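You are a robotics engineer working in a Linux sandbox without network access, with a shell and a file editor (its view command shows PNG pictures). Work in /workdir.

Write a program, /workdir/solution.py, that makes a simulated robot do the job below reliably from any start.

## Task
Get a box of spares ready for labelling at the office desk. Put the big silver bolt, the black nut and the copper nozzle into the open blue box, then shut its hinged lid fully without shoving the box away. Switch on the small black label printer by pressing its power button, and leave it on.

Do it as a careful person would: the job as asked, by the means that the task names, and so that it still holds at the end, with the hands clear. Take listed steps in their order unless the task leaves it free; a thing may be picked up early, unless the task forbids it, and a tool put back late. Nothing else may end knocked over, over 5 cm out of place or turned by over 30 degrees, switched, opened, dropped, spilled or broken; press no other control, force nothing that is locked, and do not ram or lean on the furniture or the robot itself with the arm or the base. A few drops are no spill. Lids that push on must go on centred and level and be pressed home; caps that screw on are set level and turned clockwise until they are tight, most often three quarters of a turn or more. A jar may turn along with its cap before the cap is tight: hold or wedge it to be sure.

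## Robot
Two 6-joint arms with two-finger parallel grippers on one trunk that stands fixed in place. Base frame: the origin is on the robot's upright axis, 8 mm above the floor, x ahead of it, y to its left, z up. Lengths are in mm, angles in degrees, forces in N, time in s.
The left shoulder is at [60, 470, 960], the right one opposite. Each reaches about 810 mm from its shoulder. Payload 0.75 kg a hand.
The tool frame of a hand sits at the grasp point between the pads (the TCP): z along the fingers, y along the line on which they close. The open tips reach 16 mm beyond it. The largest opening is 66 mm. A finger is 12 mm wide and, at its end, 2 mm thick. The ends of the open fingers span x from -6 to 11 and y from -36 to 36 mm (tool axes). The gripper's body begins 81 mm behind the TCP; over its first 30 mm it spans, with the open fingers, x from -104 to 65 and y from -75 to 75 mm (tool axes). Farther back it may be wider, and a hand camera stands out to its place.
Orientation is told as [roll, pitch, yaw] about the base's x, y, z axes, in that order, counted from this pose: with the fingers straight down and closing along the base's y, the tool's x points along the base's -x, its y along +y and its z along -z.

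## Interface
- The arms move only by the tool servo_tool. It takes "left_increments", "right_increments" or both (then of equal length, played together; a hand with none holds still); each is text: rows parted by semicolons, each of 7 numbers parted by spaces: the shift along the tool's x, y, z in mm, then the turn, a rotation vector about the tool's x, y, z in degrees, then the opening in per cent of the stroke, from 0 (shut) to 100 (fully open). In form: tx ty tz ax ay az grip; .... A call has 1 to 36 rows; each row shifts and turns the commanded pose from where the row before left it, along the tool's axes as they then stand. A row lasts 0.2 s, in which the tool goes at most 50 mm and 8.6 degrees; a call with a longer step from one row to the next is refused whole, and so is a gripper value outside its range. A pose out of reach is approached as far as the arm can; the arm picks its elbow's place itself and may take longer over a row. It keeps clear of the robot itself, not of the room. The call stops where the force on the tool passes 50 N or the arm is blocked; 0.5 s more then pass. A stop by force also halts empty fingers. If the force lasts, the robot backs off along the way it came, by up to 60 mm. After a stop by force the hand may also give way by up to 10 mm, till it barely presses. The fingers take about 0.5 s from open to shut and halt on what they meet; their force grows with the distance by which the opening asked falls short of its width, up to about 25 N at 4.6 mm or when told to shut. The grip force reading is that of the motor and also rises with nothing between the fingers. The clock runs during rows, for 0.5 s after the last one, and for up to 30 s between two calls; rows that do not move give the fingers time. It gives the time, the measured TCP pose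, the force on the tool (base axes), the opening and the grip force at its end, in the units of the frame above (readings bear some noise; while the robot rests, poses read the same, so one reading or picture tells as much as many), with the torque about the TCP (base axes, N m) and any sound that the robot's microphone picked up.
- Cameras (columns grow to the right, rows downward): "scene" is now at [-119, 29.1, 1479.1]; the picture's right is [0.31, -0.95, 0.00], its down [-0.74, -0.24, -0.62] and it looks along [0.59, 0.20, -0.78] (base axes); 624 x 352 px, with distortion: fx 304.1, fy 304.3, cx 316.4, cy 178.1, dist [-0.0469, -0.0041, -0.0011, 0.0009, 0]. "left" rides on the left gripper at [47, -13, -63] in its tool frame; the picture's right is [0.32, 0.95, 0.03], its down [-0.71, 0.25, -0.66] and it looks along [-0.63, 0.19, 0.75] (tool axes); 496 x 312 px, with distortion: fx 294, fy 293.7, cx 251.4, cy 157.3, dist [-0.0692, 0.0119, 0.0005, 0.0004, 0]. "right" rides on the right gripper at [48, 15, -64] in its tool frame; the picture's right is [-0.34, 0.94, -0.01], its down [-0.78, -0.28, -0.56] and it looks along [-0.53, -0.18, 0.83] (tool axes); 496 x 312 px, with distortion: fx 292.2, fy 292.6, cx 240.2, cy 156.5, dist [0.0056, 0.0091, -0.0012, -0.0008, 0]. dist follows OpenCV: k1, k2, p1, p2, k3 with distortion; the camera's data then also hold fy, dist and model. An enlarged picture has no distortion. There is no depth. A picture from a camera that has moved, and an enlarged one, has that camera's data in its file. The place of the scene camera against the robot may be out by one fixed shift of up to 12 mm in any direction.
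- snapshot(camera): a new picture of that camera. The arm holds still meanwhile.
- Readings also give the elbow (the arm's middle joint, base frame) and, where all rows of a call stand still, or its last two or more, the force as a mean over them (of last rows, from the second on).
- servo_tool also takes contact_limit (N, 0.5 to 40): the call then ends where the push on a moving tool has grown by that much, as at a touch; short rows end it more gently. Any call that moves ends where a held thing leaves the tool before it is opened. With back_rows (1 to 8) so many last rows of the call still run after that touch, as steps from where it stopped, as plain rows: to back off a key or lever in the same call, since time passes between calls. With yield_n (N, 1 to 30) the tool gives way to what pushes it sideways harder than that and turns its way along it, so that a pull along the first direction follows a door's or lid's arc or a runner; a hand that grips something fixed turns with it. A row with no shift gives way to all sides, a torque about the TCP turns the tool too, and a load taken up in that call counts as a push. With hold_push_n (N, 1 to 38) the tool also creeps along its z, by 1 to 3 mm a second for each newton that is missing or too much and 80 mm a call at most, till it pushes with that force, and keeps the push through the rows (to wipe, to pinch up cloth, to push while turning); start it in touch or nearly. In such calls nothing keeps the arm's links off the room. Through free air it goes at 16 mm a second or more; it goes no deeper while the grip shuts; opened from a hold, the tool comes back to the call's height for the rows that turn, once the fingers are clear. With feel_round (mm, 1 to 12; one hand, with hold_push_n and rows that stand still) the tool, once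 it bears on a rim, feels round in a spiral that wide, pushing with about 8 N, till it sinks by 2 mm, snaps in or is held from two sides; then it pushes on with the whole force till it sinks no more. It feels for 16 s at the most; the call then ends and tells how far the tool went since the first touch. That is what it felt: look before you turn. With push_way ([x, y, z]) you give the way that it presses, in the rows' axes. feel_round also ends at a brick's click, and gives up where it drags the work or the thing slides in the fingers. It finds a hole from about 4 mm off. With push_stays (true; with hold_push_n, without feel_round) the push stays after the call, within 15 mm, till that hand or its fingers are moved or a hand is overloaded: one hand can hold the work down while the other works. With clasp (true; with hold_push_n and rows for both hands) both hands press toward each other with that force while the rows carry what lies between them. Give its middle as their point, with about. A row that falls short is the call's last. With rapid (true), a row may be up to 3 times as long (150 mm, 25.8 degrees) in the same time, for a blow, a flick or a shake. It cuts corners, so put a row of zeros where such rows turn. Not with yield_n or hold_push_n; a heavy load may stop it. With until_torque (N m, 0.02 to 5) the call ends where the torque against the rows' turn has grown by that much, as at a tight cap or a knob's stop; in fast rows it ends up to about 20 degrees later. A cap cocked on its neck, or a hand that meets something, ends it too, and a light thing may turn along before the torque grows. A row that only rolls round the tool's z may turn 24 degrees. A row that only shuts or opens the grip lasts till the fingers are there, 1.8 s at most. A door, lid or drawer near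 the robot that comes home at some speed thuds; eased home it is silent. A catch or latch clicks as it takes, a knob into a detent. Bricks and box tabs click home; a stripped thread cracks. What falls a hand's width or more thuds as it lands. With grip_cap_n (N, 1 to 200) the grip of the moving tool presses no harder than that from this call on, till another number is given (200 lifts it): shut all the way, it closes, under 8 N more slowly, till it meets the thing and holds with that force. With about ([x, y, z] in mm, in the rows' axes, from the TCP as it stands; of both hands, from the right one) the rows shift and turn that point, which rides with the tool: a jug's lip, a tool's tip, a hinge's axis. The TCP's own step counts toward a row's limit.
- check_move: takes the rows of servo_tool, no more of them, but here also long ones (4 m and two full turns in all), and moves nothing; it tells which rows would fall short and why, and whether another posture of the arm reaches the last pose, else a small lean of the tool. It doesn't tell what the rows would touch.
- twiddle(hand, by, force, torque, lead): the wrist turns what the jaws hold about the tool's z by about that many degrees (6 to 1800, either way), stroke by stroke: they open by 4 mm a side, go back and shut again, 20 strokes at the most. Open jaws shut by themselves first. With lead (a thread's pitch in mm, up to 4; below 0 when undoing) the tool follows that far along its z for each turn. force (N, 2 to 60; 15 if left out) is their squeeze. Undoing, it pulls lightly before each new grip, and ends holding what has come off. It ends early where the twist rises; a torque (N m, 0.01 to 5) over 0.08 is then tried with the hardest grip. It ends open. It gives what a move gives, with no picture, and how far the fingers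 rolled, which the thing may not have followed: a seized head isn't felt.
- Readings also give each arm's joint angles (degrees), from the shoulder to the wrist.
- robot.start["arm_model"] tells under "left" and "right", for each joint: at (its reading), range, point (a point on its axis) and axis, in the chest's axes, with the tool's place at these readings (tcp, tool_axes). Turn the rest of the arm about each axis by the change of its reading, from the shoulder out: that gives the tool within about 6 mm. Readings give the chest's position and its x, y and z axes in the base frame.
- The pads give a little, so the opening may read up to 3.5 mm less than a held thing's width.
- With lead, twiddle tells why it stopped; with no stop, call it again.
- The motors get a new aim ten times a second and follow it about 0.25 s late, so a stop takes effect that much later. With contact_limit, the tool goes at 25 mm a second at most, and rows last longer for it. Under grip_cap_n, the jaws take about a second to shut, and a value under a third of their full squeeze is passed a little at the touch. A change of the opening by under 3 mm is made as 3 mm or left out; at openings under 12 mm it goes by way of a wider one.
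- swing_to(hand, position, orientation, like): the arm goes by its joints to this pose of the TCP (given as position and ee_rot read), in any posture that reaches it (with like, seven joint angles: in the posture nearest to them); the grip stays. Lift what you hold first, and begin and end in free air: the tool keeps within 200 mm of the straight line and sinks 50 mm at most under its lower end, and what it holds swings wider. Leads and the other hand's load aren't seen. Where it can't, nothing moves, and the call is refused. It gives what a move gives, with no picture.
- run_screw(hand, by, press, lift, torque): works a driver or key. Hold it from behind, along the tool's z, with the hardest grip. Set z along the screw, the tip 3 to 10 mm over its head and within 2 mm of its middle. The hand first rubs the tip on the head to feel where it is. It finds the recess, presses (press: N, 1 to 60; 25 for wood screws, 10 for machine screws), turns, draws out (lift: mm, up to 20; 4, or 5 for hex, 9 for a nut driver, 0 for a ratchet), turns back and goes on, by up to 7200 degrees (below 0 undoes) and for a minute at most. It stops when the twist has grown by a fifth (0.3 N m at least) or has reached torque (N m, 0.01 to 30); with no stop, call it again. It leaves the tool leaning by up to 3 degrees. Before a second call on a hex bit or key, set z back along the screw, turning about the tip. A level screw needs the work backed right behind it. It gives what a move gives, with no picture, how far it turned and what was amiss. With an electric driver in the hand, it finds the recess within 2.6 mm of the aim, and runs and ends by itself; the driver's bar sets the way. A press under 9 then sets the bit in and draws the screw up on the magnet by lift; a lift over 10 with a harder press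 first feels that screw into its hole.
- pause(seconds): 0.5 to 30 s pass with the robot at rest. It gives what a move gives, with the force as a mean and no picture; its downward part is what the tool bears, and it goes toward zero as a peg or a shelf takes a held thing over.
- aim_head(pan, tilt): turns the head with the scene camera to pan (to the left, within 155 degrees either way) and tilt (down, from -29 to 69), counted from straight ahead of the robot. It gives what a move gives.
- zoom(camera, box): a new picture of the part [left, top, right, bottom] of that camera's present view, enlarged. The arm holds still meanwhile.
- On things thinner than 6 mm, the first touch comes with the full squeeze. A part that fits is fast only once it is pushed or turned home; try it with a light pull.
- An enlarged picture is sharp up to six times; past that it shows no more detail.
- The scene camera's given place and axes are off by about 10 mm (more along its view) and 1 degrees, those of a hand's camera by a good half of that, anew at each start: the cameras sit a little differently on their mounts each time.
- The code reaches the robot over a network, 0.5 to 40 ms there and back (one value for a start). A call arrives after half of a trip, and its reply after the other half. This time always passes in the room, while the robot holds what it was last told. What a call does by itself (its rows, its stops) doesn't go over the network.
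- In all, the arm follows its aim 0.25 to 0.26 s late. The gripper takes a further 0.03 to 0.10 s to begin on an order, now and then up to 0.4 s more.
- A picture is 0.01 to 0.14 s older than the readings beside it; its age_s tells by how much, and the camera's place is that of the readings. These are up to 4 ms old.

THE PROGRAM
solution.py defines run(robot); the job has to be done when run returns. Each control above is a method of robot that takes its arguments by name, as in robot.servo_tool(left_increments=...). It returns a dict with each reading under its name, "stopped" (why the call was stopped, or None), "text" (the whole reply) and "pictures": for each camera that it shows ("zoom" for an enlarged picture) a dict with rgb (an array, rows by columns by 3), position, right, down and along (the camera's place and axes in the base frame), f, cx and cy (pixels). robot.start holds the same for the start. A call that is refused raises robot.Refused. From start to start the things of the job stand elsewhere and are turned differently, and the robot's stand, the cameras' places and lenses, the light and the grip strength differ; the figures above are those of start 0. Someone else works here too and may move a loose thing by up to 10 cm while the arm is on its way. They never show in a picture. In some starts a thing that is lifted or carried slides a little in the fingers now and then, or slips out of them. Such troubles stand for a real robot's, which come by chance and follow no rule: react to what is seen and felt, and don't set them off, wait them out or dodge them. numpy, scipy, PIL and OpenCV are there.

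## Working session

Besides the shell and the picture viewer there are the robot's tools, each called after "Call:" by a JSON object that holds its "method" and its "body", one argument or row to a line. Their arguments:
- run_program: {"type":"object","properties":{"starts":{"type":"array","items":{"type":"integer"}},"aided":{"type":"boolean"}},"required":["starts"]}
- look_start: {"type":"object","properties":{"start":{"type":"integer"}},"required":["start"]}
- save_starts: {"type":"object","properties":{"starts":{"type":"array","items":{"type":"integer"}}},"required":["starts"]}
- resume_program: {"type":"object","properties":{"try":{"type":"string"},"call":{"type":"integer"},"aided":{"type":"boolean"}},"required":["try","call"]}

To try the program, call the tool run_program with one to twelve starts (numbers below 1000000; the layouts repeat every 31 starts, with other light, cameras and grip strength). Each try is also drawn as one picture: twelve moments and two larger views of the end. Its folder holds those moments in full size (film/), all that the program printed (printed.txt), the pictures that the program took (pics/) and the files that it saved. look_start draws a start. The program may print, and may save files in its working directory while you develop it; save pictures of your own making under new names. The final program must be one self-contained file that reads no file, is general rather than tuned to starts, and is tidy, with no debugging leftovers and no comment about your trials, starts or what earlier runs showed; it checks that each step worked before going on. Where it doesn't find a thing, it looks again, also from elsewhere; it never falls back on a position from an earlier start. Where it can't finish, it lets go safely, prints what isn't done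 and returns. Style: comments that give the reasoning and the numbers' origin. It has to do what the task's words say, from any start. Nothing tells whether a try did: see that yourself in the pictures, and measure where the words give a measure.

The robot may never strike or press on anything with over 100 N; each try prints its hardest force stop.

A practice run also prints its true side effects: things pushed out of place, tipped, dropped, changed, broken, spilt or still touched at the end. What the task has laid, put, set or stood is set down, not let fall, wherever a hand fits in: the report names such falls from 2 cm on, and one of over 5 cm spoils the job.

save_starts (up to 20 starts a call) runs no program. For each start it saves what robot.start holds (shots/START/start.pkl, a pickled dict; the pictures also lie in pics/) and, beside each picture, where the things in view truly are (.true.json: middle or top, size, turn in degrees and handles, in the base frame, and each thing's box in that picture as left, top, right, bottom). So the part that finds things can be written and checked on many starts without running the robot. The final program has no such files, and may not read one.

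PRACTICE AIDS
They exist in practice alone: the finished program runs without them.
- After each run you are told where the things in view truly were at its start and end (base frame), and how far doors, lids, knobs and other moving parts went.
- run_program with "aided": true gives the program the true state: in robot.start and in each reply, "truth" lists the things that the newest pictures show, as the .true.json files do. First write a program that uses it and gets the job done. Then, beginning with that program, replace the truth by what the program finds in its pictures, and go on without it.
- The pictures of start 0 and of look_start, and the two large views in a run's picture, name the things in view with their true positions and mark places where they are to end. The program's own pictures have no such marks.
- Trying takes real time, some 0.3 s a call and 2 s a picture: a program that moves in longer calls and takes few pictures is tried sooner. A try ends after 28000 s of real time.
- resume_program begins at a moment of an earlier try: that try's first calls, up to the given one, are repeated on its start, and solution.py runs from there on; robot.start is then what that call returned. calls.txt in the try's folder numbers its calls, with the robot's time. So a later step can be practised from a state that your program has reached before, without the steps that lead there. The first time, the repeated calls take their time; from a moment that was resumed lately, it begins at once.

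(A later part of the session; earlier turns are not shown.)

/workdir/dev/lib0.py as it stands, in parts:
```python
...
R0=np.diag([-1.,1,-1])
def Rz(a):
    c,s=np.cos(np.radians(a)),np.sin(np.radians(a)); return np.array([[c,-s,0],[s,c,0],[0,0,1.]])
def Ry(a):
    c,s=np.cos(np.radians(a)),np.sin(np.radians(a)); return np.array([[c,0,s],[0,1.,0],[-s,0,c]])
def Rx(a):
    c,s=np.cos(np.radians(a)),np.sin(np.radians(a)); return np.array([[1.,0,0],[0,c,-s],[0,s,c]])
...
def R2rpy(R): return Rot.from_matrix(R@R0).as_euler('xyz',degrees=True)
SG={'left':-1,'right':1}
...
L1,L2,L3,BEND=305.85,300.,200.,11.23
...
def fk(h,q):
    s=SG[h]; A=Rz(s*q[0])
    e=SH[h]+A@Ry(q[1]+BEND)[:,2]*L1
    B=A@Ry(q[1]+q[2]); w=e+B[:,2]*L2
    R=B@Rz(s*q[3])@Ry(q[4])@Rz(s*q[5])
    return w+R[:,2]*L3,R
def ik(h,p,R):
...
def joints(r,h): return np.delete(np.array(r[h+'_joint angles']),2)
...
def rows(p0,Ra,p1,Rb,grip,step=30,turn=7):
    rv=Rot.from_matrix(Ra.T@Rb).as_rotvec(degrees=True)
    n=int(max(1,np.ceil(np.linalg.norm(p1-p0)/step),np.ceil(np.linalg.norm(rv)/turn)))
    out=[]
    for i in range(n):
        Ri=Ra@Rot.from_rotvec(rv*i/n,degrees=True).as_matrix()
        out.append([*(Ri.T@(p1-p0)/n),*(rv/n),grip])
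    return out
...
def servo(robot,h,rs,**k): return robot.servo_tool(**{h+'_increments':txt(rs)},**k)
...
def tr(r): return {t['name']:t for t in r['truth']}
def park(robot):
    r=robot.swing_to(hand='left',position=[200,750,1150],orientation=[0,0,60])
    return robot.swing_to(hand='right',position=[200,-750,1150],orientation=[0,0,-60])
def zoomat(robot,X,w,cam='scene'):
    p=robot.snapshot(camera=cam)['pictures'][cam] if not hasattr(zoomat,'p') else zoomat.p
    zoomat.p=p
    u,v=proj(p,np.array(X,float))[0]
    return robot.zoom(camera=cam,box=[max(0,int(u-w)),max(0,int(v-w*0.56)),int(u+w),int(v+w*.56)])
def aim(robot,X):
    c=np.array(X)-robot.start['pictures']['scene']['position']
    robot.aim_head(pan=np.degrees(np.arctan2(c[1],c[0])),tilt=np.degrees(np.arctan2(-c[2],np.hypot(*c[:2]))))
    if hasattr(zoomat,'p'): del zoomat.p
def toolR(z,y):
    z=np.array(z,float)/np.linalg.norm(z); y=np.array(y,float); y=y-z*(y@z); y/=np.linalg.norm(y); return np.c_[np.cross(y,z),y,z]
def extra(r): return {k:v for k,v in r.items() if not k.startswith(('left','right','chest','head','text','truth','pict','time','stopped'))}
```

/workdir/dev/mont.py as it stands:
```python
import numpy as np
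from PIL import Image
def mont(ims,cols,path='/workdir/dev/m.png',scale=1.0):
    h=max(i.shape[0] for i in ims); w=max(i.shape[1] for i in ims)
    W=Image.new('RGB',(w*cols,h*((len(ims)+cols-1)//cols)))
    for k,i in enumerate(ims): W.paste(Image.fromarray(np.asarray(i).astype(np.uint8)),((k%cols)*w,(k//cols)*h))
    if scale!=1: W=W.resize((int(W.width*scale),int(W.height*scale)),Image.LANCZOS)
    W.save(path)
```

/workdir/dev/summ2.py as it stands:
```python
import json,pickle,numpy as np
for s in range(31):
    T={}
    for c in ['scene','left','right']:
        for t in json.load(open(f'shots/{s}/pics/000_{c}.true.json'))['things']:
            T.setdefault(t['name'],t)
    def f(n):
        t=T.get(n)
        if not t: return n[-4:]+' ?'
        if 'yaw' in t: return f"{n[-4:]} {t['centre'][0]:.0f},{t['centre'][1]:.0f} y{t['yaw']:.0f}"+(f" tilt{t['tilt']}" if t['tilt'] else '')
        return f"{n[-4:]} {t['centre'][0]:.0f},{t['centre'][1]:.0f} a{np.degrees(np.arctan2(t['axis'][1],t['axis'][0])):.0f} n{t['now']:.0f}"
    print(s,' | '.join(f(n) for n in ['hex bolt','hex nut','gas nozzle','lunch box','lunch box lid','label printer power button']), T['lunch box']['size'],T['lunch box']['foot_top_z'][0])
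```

View /workdir/dev/m.png

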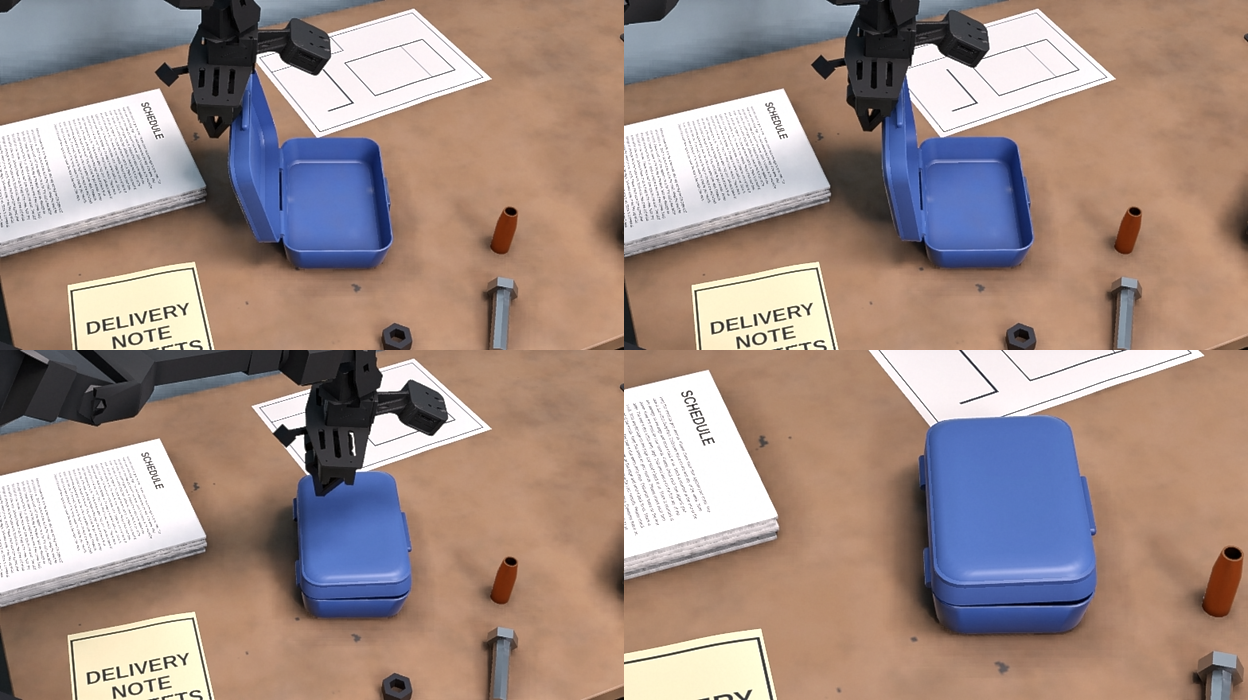

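View /workdir/dev/m2.png

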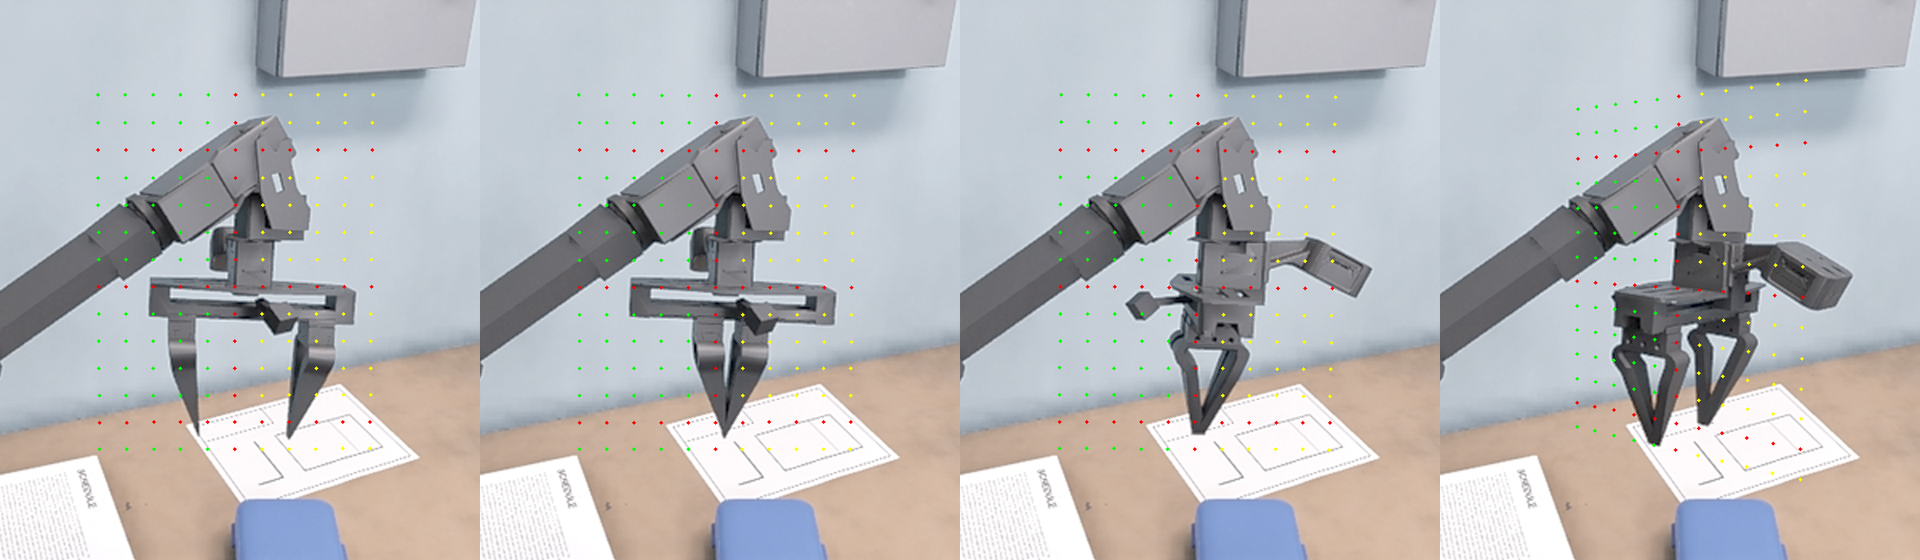

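```bash
cd /workdir && cat > dev/e4.py <<'E'
def run(robot):
    park(robot)
    T=tr(robot.start); B=T['label printer power button']; L=T['lunch box lid']
    h='left'; up=np.array([0,0,1.])
    piv=np.array(L['pivot']); c=np.array(T['lunch box']['centre']); f=c-piv; f[2]=0; f/=np.linalg.norm(f); W=T['lunch box']['size'][1]
    def pt(a,u,n): a=np.radians(a); return piv+(f*np.cos(a)+up*np.sin(a))*u+(-f*np.sin(a)+up*np.cos(a))*n
    aim(robot,c)
    R=toolR(-up,-f)
    tcp=lambda a,e: pt(a,W-2,W*.16-2)+R[:,2]*(e-16)+f*33
    p=tcp(105,25)-f*12
    robot.swing_to(hand=h,position=list(p+up*80),orientation=list(R2rpy(R)))
    r=servo(robot,h,rows(p+up*80,R,p,R,100))
    for a,e in ((105,12),(97,8),(90,6),(80,4),(70,6),(60,10),(50,15),(40,15)):
        q=tcp(a,e); r=servo(robot,h,rows(p,R,q,R,100,step=6)); p=q
        t=tr(zoomat(robot,c+up*50,70)) if a in(105,60) else tr(r)
        print(a,np.round(np.array(r[h+'_position'])-q,1),t['lunch box lid']['now'],t['lunch box']['centre'][:2],extra(r))
    r=servo(robot,h,rows(p,R,p+up*80,R,100)); p=p+up*80
    piv=np.array(tr(r)['lunch box lid']['pivot'])
    q=pt(0,W-15,W*.16+12)+up*16
    r=servo(robot,h,rows(p,R,q,R,0,step=15)); p=q
    for i in range(22):
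        q=p-up*4; r=servo(robot,h,rows(p,R,q,R,0,step=2)); p=q; t=tr(r)
        print(r[h+'_position'],r[h+'_contact_force'],t['lunch box lid']['now'],t['lunch box']['centre'][:2],extra(r))
        if t['lunch box lid']['now']<0.3 or r['stopped']: break
    r=servo(robot,h,rows(p,R,p+up*200,R,0)); print(extra(r))
    park(robot)
    print(tr(zoomat(robot,c+up*20,45))['lunch box lid']['now'])
    b=np.array(B['handles'][0]); a=np.array(B['axis']); R=toolR(a-up*0.8,np.cross(up,a))
    zoomat(robot,b,40)
    p=b-a*24-R[:,2]*16
    robot.swing_to(hand=h,position=list(p+up*80),orientation=list(R2rpy(R)))
    r=servo(robot,h,rows(p+up*80,R,p,R,0))
    robot.snapshot(camera=h)
    for i in range(13):
        q=p+a*3; r=servo(robot,h,rows(p,R,q,R,0,step=2)); p=q; t=tr(r)
        if i in (8,12): robot.snapshot(camera=h)
        if i>4: print(r[h+'_position'],r[h+'_contact_force'],[t['label printer power button'][k] for k in('now','centre')],extra(r))
    r=servo(robot,h,rows(p,R,p-a*60,R,0,step=10)); print(extra(r)); robot.snapshot(camera=h)
    r=servo(robot,h,rows(p,R,p+up*200,R,0))
    park(robot); zoomat(robot,b,40)
    # lag data
    rng=np.random.default_rng(0); D=[]
    for k in range(12):
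        while True:
            p=np.array([rng.uniform(250,750),rng.uniform(100,600),rng.uniform(1030,1100)]); az=np.degrees(np.arctan2(p[1]-470,p[0]-60))
            R=Rz(az)@Ry(-rng.uniform(0,45))@Rx(rng.uniform(-25,25))@Rz(rng.uniform(-90,90))@R0; q=ik(h,p,R)
            if q is not None and q[4]>25 and q[2]>30: break
        robot.swing_to(hand=h,position=list(p),orientation=list(R2rpy(R)),like=list(np.insert(q,2,0)))
        q0=q
        for j in range(8):
            qn=q0+rng.uniform(-1,1,6)*[4,3,4,5,5,8]; pn,Rn=fk(h,qn)
            r=servo(robot,h,rows(p,R,pn,Rn,100,step=15,turn=3)); p,R=pn,Rn
            D.append((k,qn,joints(r,h)))
    pickle.dump(D,open('d.pkl','wb'))
E
cat dev/lib0.py dev/e4.py > solution.py
```

```text
(no output)
```

Call:
{"method": "run_program", "body": {
  "starts": [25],
  "aided": true
}}

```text
start 25: the program crashed; ended at 6 s after 4 calls; force stops 0; side effects: none; picture: runs/008_start25/film.png
truly, at the start (base frame, mm): hex bolt middle [489.0, 502.0, 773.0], turned -19.0 degrees; lunch box middle [541.0, 636.0, 780.0], turned -16.0 degrees; hex nut middle [403.0, 544.0, 767.0], turned 162.0 degrees; gas nozzle middle [630.0, 517.0, 791.0], turned 140.0 degrees; lunch box lid middle [571.0, 741.0, 866.0], turned to 105.0 degrees (shut 0.0, open 105.0); label printer power button middle [763.0, 344.0, 842.0], slid to -0.0 (shut 0.0, open 2.0)
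truly, at the end (base frame, mm): hex bolt middle [489.0, 502.0, 773.0], turned -19.0 degrees; lunch box middle [541.0, 636.0, 780.0], turned -16.0 degrees; hex nut middle [403.0, 544.0, 767.0], turned 162.0 degrees; gas nozzle middle [630.0, 517.0, 791.0], turned 140.0 degrees; lunch box lid middle [571.0, 741.0, 866.0], turned to 105.0 degrees (shut 0.0, open 105.0); label printer power button middle [763.0, 344.0, 842.0], slid to -0.0 (shut 0.0, open 2.0); delivery note middle [305.0, 817.0, 759.0], its own corners [[177.0, 808.0, 759.0], [270.0, 693.0, 759.0], [433.0, 826.0, 759.0], [340.0, 940.0, 759.0]], 100% lying open
truly, parts that move: lunch box lid turns from 0 (shut) to 105 (open) degrees: 105 at the start, 105 to 105 on the way, 105 at the end; label printer power button slides from 0 (shut) to 2 (open) mm: -0 at the start, -0 to -0 on the way, -0 at the end
Traceback (most recent call last):
  File "solution.py", line 77, in run
    robot.swing_to(hand=h,position=list(p+up*80),orientation=list(R2rpy(R)))
    ~~~~~~~~~~~~~~^^^^^^^^^^^^^^^^^^^^^^^^^^^^^^^^^^^^^^^^^^^^^^^^^^^^^^^^^^
Refused: it found no way there; nothing moved
```

```bash
cd /workdir && sed -i 's/R=toolR(-up,-f)/R=toolR(-up+0.5*np.cross(up,f),-f)/' dev/e4.py && cat dev/lib0.py dev/e4.py > solution.py
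```

```text
(no output)
```

Call:
{"method": "run_program", "body": {
  "starts": [25],
  "aided": true
}}

```text
start 25: the program ran to its end; ended at 199 s after 156 calls; force stops 0; side effects: none; picture: runs/009_start25/film.png
truly, at the start (base frame, mm): hex bolt middle [489.0, 502.0, 773.0], turned -19.0 degrees; lunch box middle [541.0, 636.0, 780.0], turned -16.0 degrees; hex nut middle [403.0, 544.0, 767.0], turned 162.0 degrees; gas nozzle middle [630.0, 517.0, 791.0], turned 140.0 degrees; lunch box lid middle [571.0, 741.0, 866.0], turned to 105.0 degrees (shut 0.0, open 105.0); label printer power button middle [763.0, 344.0, 842.0], slid to -0.0 (shut 0.0, open 2.0)
truly, at the end (base frame, mm): hex bolt middle [489.0, 502.0, 773.0], turned -19.0 degrees; lunch box middle [539.0, 636.0, 780.0], turned -16.0 degrees; hex nut middle [403.0, 544.0, 767.0], turned 162.0 degrees; gas nozzle middle [630.0, 517.0, 791.0], turned 140.0 degrees; lunch box lid middle [538.0, 634.0, 824.0], turned to -0.0 degrees (shut 0.0, open 105.0); label printer power button middle [770.0, 336.0, 842.0], slid to -0.0 (shut 0.0, open 2.0); delivery note middle [305.0, 817.0, 759.0], its own corners [[177.0, 808.0, 759.0], [270.0, 693.0, 759.0], [433.0, 826.0, 759.0], [340.0, 940.0, 759.0]], 100% lying open
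truly, parts that move: lunch box lid turns from 0 (shut) to 105 (open) degrees: 105 at the start, -0 to 105 on the way, -0 at the end; label printer power button slides from 0 (shut) to 2 (open) mm: -0 at the start, -0 to -0 on the way, -0 at the end
105 [ -2.4   0.3 -28. ] 101.5 [541.0, 636.0] {}
97 [ -2.6   0.2 -26.6] 91.8 [541.0, 636.0] {}
90 [ -2.1  -0.  -25.5] 82.0 [541.0, 636.0] {}
80 [ -1.9   1.2 -23.7] 69.3 [541.0, 636.0] {}
70 [ -1.5   1.2 -22.2] 47.6 [541.0, 636.0] {}
60 [ -1.6   1.2 -21.6] 2.5 [541.0, 636.0] {}
50 [ -1.7   1.1 -20.5] 2.5 [541.0, 636.0] {}
40 [ -3.3   0.1 -20.3] 2.5 [541.0, 636.0] {}
[528.3, 587.5, 851.2] [2.1, 0.7, 10.7] -0.0 [542.0, 637.0] {'heard': 'click'}
{}
-0.0
[737.8, 341.2, 840.6] [-21.7, 6.4, 5.4] [-0.0, [763.0, 344.0, 842.0]] {}
[740.8, 341.7, 841.7] [-23.0, 6.4, 5.3] [-0.0, [763.0, 344.0, 842.0]] {}
[743.4, 341.6, 840.8] [-22.7, 6.2, 5.6] [-0.0, [763.0, 344.0, 842.0]] {}
[746.4, 342.6, 840.9] [-22.0, 6.6, 4.3] [-0.0, [763.0, 344.0, 842.0]] {}
[749.6, 342.5, 840.7] [-24.0, 7.7, 5.6] [-0.0, [763.0, 344.0, 842.0]] {}
[751.2, 342.2, 838.0] [-27.1, 7.2, 4.0] [-0.0, [763.0, 344.0, 842.0]] {'heard': 'click'}
[754.6, 341.0, 837.6] [-28.6, 7.8, 4.8] [-0.0, [767.0, 339.0, 842.0]] {}
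[757.4, 340.3, 838.5] [-28.8, 7.0, 5.8] [-0.0, [770.0, 336.0, 842.0]] {}
{}
```

```bash
cd /workdir && head -14 $(ls -d runs/*start25 | tail -1)/printed.txt
```

```text
105 [ -2.4   0.3 -28. ] 101.5 [541.0, 636.0] {}
97 [ -2.6   0.2 -26.6] 91.8 [541.0, 636.0] {}
90 [ -2.1  -0.  -25.5] 82.0 [541.0, 636.0] {}
80 [ -1.9   1.2 -23.7] 69.3 [541.0, 636.0] {}
70 [ -1.5   1.2 -22.2] 47.6 [541.0, 636.0] {}
60 [ -1.6   1.2 -21.6] 2.5 [541.0, 636.0] {}
50 [ -1.7   1.1 -20.5] 2.5 [541.0, 636.0] {}
40 [ -3.3   0.1 -20.3] 2.5 [541.0, 636.0] {}
[528.3, 587.5, 851.2] [2.1, 0.7, 10.7] -0.0 [542.0, 637.0] {'heard': 'click'}
{}
-0.0
[737.8, 341.2, 840.6] [-21.7, 6.4, 5.4] [-0.0, [763.0, 344.0, 842.0]] {}
[740.8, 341.7, 841.7] [-23.0, 6.4, 5.3] [-0.0, [763.0, 344.0, 842.0]] {}
[743.4, 341.6, 840.8] [-22.7, 6.2, 5.6] [-0.0, [763.0, 344.0, 842.0]] {}
```

```bash
cd /workdir/dev && python3 -c "
import pickle,glob,numpy as np
from PIL import Image
from mont import mont
fs=sorted(glob.glob('../runs/009_start25/pics/*zoom.png')); gs=sorted(glob.glob('../runs/009_start25/pics/*left.png'))
mont([np.array(Image.open(f)) for f in fs[2:]+[gs[1],gs[3],gs[4]]],3,scale=1)
"
cat > lag.py <<'E'
from lib0 import *
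import sys
np.set_printoptions(precision=2,suppress=True,linewidth=170)
D=pickle.load(open(sys.argv[1]+'/d.pkl','rb')); h='left'
def arms(q):
    def U(q):
        s=SG[h]; A=Rz(s*q[0]); e=A@Ry(q[1]+BEND)[:,2]*L1; B=A@Ry(q[1]+q[2]); R=B@Rz(s*q[3])@Ry(q[4])
        return (2.4*e[2]+1.6*B[2,2]*L2+0.9*R[2,2]*100)*9.81e-3
    return np.array([(U(q+d)-U(q-d))/np.radians(0.2) for d in np.eye(6)*.1])
for j in range(6):
    A=[];b=[]
    for (k0,c0,m0),(k,c,m) in zip(D,D[1:]):
        if k!=k0 or abs(m[j]-m0[j])<0.5: continue
        s=np.sign(m[j]-m0[j]); t=arms(m)[j]
        A.append([1,s,t,s*abs(t)]); b.append(c[j]-m[j])
    A=np.array(A);b=np.array(b); x=np.linalg.lstsq(A,b,rcond=1e-6)[0]; print(j,len(b),x,'rms',np.std(A@x-b).round(2),'trange',A[:,2].min().round(1),A[:,2].max().round(1))
E
python3 lag.py ../runs/009_start25
```

```text
0 74 [-0.04  0.18  0.    0.  ] rms 0.13 trange 0.0 0.0
1 37 [-0.1   0.47  0.15  0.09] rms 0.13 trange -10.4 -3.0
2 68 [ 0.32  0.74  0.15 -0.06] rms 0.21 trange -5.2 -4.6
3 79 [ 0.05  0.18  0.42 -0.15] rms 0.21 trange -0.4 0.4
4 72 [0.02 0.22 0.1  0.16] rms 0.2 trange -0.6 0.0
5 79 [-0.03  0.12  0.    0.  ] rms 0.25 trange 0.0 0.0
```

View /workdir/dev/m.png

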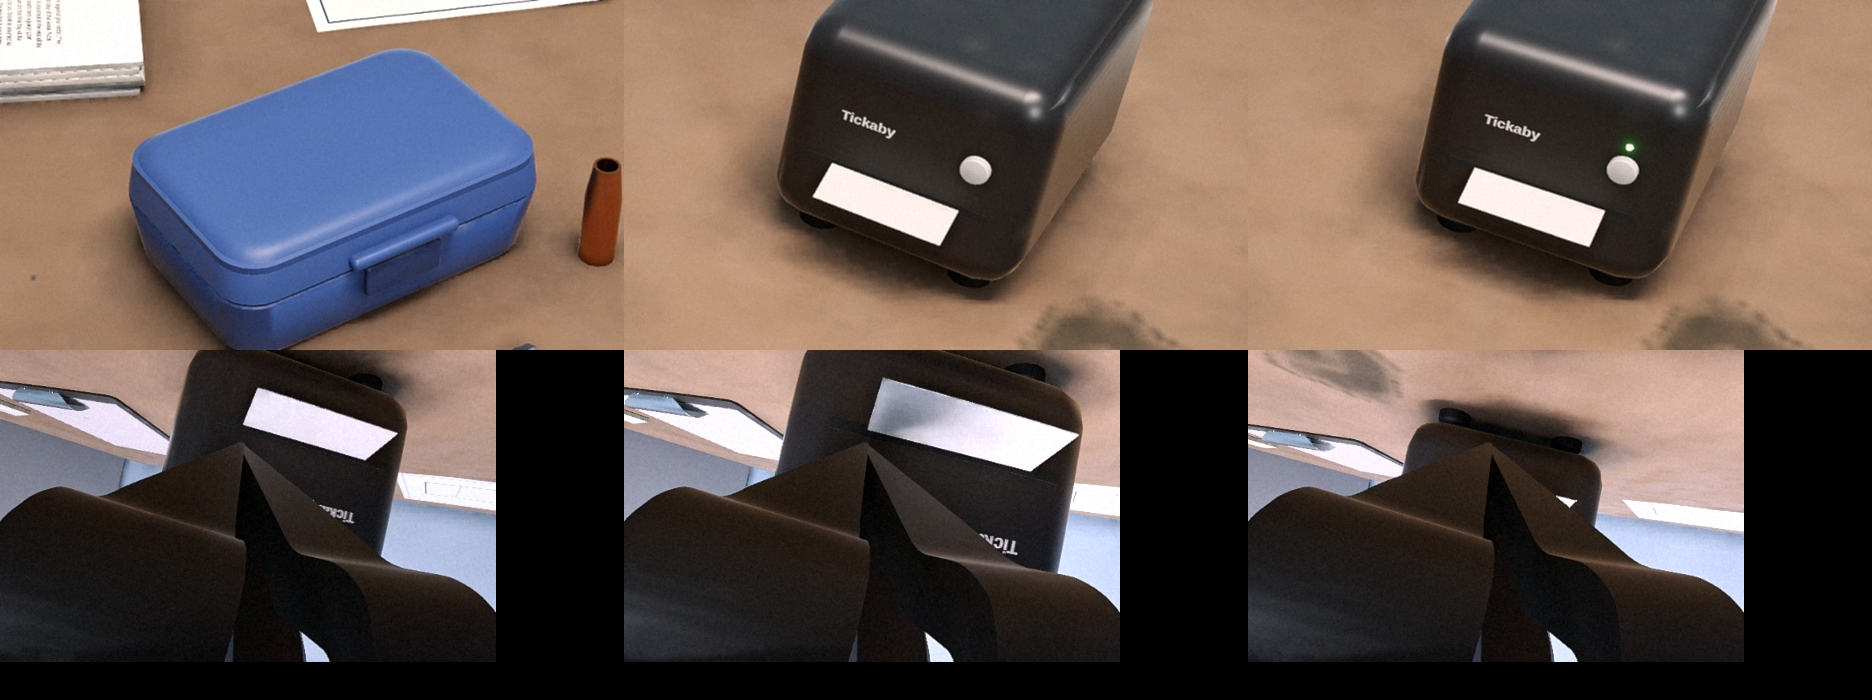

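```bash
cd /workdir && cat > dev/e5.py <<'E'
def run(robot):
    park(robot); h='left'
    def Q(q3,dz=0): return np.array([45,75-q3/2-BEND/2+dz,q3,0,60,0.])
    q=Q(70); p,R=fk(h,q)
    robot.swing_to(hand=h,position=list(p),orientation=list(R2rpy(R)))
    for q3,dz in [(55,0),(45,0),(38,0),(32,0),(32,3),(32,0),(26,0),(26,3),(20,3),(20,0),(26,0),(32,0),(45,0),(70,0)]:
        qn=Q(q3,dz); pn,Rn=fk(h,qn); r=servo(robot,h,rows(p,R,pn,Rn,100,step=5,turn=2)); p,R=pn,Rn
        print(q3,dz,np.round(qn-joints(r,h),1),r[h+'_contact_force'],r['stopped'])
    for q4,q5 in [(20,30),(20,12),(20,-25),(-30,-25),(-30,30)]:
        q1=qn.copy(); q1[3:5]=q4,q5; rs=[]
        for t in np.linspace(0,1,13)[1:]:
            pn,Rn=fk(h,qn+(q1-qn)*t); rs+=rows(p,R,pn,Rn,100); p,R=pn,Rn
        r=servo(robot,h,rs); qn=q1
        print(q4,q5,np.round(qn-joints(r,h),1),r['time_s'],r['stopped'])
    r=robot.swing_to(hand=h,position=list(p),orientation=list(R2rpy(R))); print(np.round(qn-joints(r,h),1),r['time_s'])
E
cat dev/lib0.py dev/e5.py > solution.py; cd dev; python3 - <<'E'
from lib0 import *
def hit(s,uv,z):
    p=pickle.load(open(f'../shots/{s}/start.pkl','rb'))['pictures']['scene']
    K=np.array([[p['f'],0,p['cx']],[0,p['fy'],p['cy']],[0,0,1]])
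    x,y=cv2.undistortPoints(np.float32([[uv]]),K,p['dist'])[0,0]
    d=p['right']*x+p['down']*y+p['along']; return (p['position']+d*(z-p['position'][2])/d[2]).round()
for s,uv in [(0,(128,187)),(0,(623,327)),(1,(1176-624,303)),(1,(1075-624,167)),(4,(1118-624,551-352)),(26,(1318-1248,285)),(26,(1438-1248,160)),(17,(1746-1248,622-352))]: print(s,hit(s,uv,833))
E
```

```text
0 [181. 666. 833.]
0 [ 194. -534.  833.]
1 [-243. -597.  833.]
1 [ 194. -562.  833.]
4 [-249. -629.  833.]
26 [-233.  614.  833.]
26 [189. 602. 833.]
17 [-249. -598.  833.]
```

Call:
{"method": "run_program", "body": {
  "starts": [3]
}}

```text
start 3: the program ran to its end; ended at 52 s after 23 calls; force stops 0; side effects: none; picture: runs/010_start3/film.png
truly, at the start (base frame, mm): hex bolt middle [454.0, -10.0, 772.0], turned -62.0 degrees; lunch box middle [597.0, 156.0, 775.0], turned -166.0 degrees; hex nut middle [303.0, 218.0, 763.0], turned 168.0 degrees; gas nozzle middle [513.0, -53.0, 784.0], turned -133.0 degrees; lunch box lid middle [624.0, 54.0, 859.0], turned to 105.0 degrees (shut 0.0, open 105.0); label printer power button middle [738.0, -244.0, 838.0], slid to -0.0 (shut 0.0, open 2.0); delivery note middle [255.0, 386.0, 756.0], its own corners [[127.0, 387.0, 755.0], [211.0, 266.0, 755.0], [383.0, 386.0, 755.0], [299.0, 507.0, 755.0]], 100% lying open
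truly, at the end (base frame, mm): hex bolt middle [454.0, -10.0, 772.0], turned -62.0 degrees; lunch box middle [587.0, 114.0, 775.0], turned -143.0 degrees; hex nut middle [303.0, 218.0, 763.0], turned 168.0 degrees; gas nozzle middle [513.0, -53.0, 784.0], turned -133.0 degrees; lunch box lid middle [650.0, 29.0, 859.0], turned to 105.0 degrees (shut 0.0, open 105.0); label printer middle [761.0, -153.0, 820.0], turned -36.0 degrees; shop drawing middle [825.0, 300.0, 755.0], its own corners [[1005.0, 278.0, 755.0], [785.0, 478.0, 755.0], [644.0, 322.0, 755.0], [864.0, 123.0, 755.0]], 100% lying open
truly, parts that move: lunch box lid turns from 0 (shut) to 105 (open) degrees: 105 at the start, 105 to 105 on the way, 105 at the end; label printer power button slides from 0 (shut) to 2 (open) mm: -0 at the start, -0 to -0 on the way, -0 at the end
55 0 [ 0.  -0.2 -1.1  0.2 -0.2 -0.1] [-19.1, 19.2, -1.6] None
45 0 [ 0.  -0.2 -1.2  0.1  0.1 -0.2] [-22.7, 22.2, -4.6] None
38 0 [ 0.  -0.4 -1.   0.  -0.1 -0.2] [-25.8, 25.1, -5.4] None
32 0 [ 0.  -0.3 -1.3  0.2  0.   0. ] [-25.8, 26.0, -4.8] None
32 3 [ 0.  -0.1 -1.   0.   0.2  0. ] [-14.0, 13.7, 0.7] None
32 0 [ 0.  -3.1 -0.7  0.  -0.2  0. ] [-3.5, 2.9, -8.8] None
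26 0 [ 0.   0.1 -1.9  0.1  0.4 -0.1] [-24.0, 23.8, -5.0] None
26 3 [ 0.  -0.5 -0.6 -0.1 -0.2  0. ] [-24.7, 24.3, -3.4] None
20 3 [ 0.  -0.4 -1.1 -0.1 -0.2  0. ] [-7.1, 7.5, 1.8] None
20 0 [ 0.  -3.2 -0.9  0.   0.  -0.1] [22.5, -21.8, -3.2] None
26 0 [ 0.  -3.1 -0.4  0.1  0.1  0. ] [28.1, -29.3, 0.3] None
32 0 [ 0.  -2.8 -1.   0.1  0.4  0. ] [14.3, -14.4, -3.3] None
45 0 [ 0.  -2.9 -0.5  0.   0.3  0. ] [25.7, -25.0, -1.2] None
70 0 [ 0.  -2.8 -0.3 -0.1  0.6  0.1] [18.1, -16.6, -3.5] None
20 30 [ 0.  -2.6 -0.6  0.2 -0.2  0.1] 39.8 None
20 12 [ 0.  -2.6 -0.5 -0.3 -0.1  0.4] 42.7 None
20 -25 [ 0.  -2.6 -0.6  0.7 -0.2 -0.6] 45.6 None
-30 -25 [ 0.  -2.6 -0.6 -0.2  0.1  0.1] 48.5 None
-30 30 [ 0.1 -2.6 -0.7 -0.4  0.4  0.6] 51.5 None
[ 0.  -2.6 -0.6 -0.1  0.2  0.4] 52.2
```

Call:
{"method": "save_starts", "body": {
  "starts": [31,62,93,32,63,35,66,1000,5000]
}}

```text
shots/31: start.pkl, pics/000_scene.true.json, pics/000_right.true.json, pics/000_left.true.json
shots/62: start.pkl, pics/000_scene.true.json, pics/000_right.true.json, pics/000_left.true.json
shots/93: start.pkl, pics/000_scene.true.json, pics/000_right.true.json, pics/000_left.true.json
shots/32: start.pkl, pics/000_scene.true.json, pics/000_right.true.json, pics/000_left.true.json
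shots/63: start.pkl, pics/000_scene.true.json, pics/000_right.true.json, pics/000_left.true.json
shots/35: start.pkl, pics/000_scene.true.json, pics/000_right.true.json, pics/000_left.true.json
shots/66: start.pkl, pics/000_scene.true.json, pics/000_right.true.json, pics/000_left.true.json
shots/1000: start.pkl, pics/000_scene.true.json, pics/000_right.true.json, pics/000_left.true.json
shots/5000: start.pkl, pics/000_scene.true.json, pics/000_right.true.json, pics/000_left.true.json
```

```bash
cd /workdir && sed 's/for s in range(31)/for s in [0,31,62,93,1,32,63,4,35,66,8,1000,9,5000]/' dev/summ2.py > /tmp/s.py && python3 /tmp/s.py
```

```text
0 bolt 362,55 y60 |  nut 322,218 y-108 | zzle 541,6 y-118 |  box 585,162 y-29 |  lid 641,264 a151 n105 | tton 584,-62 a-10 n-0 [219.0, 144.0, 45.0] 742.0
31 bolt 362,55 y60 |  nut 322,218 y-108 | zzle 541,6 y-118 |  box 585,162 y-29 |  lid 641,264 a151 n105 | tton 584,-62 a-10 n-0 [219.0, 144.0, 45.0] 742.0
62 bolt 362,55 y60 |  nut 322,218 y-108 | zzle 541,6 y-118 |  box 585,162 y-29 |  lid 641,264 a151 n105 | tton 584,-62 a-10 n-0 [219.0, 144.0, 45.0] 742.0
93 bolt 362,55 y60 |  nut 322,218 y-108 | zzle 541,6 y-118 |  box 585,162 y-29 |  lid 641,264 a151 n105 | tton 584,-62 a-10 n-0 [219.0, 144.0, 45.0] 742.0
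1 bolt 372,42 y-127 |  nut 352,296 y171 | zzle 470,83 y-111 |  box 490,217 y137 |  lid 416,137 a-43 n105 | tton 624,-161 a39 n-0 [205.0, 134.0, 42.0] 742.0
32 bolt 372,42 y-127 |  nut 352,296 y171 | zzle 470,83 y-111 |  box 490,217 y137 |  lid 416,137 a-43 n105 | tton 624,-161 a39 n-0 [205.0, 134.0, 42.0] 742.0
63 bolt 372,42 y-127 |  nut 351,296 y171 | zzle 470,83 y-111 |  box 490,217 y137 |  lid 416,137 a-43 n105 | tton 624,-161 a39 n-0 [205.0, 134.0, 42.0] 742.0
4 bolt 289,-146 y54 |  nut 385,-30 y-132 | zzle 236,-410 y-104 |  box 468,-337 y179 |  lid 467,-457 a-1 n105 | tton ? [225.0, 148.0, 46.0] 747.0
35 bolt 289,-146 y54 |  nut 385,-30 y-132 | zzle 236,-410 y-104 |  box 468,-337 y179 |  lid 467,-457 a-1 n105 | tton ? [225.0, 148.0, 46.0] 747.0
66 bolt 289,-146 y54 |  nut 385,-30 y-132 | zzle 236,-410 y-104 |  box 468,-338 y179 |  lid 467,-457 a-1 n105 | tton 221,-637 a1 n-0 [225.0, 148.0, 46.0] 747.0
8 bolt 523,539 y14 |  nut 390,666 y149 | zzle 597,483 y83 |  box 621,679 y-106 |  lid 723,649 a74 n105 | tton 640,310 a6 n-0 [200.0, 132.0, 41.0] 759.0
1000 bolt 523,539 y14 |  nut 390,667 y149 | zzle 596,483 y83 |  box 621,679 y-106 |  lid 723,649 a74 n105 | tton ? [200.0, 132.0, 41.0] 759.0
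9 bolt 321,137 y-138 |  nut 376,84 y27 | zzle 477,57 y178 |  box 395,248 y155 |  lid 349,152 a-26 n105 | tton 630,-145 a22 n-0 [199.0, 131.0, 41.0] 743.0
5000 bolt 321,137 y-138 |  nut 376,84 y27 | zzle 477,57 y178 |  box 395,248 y155 |  lid 349,152 a-26 n105 | tton 630,-145 a22 n-0 [199.0, 131.0, 41.0] 743.0
```

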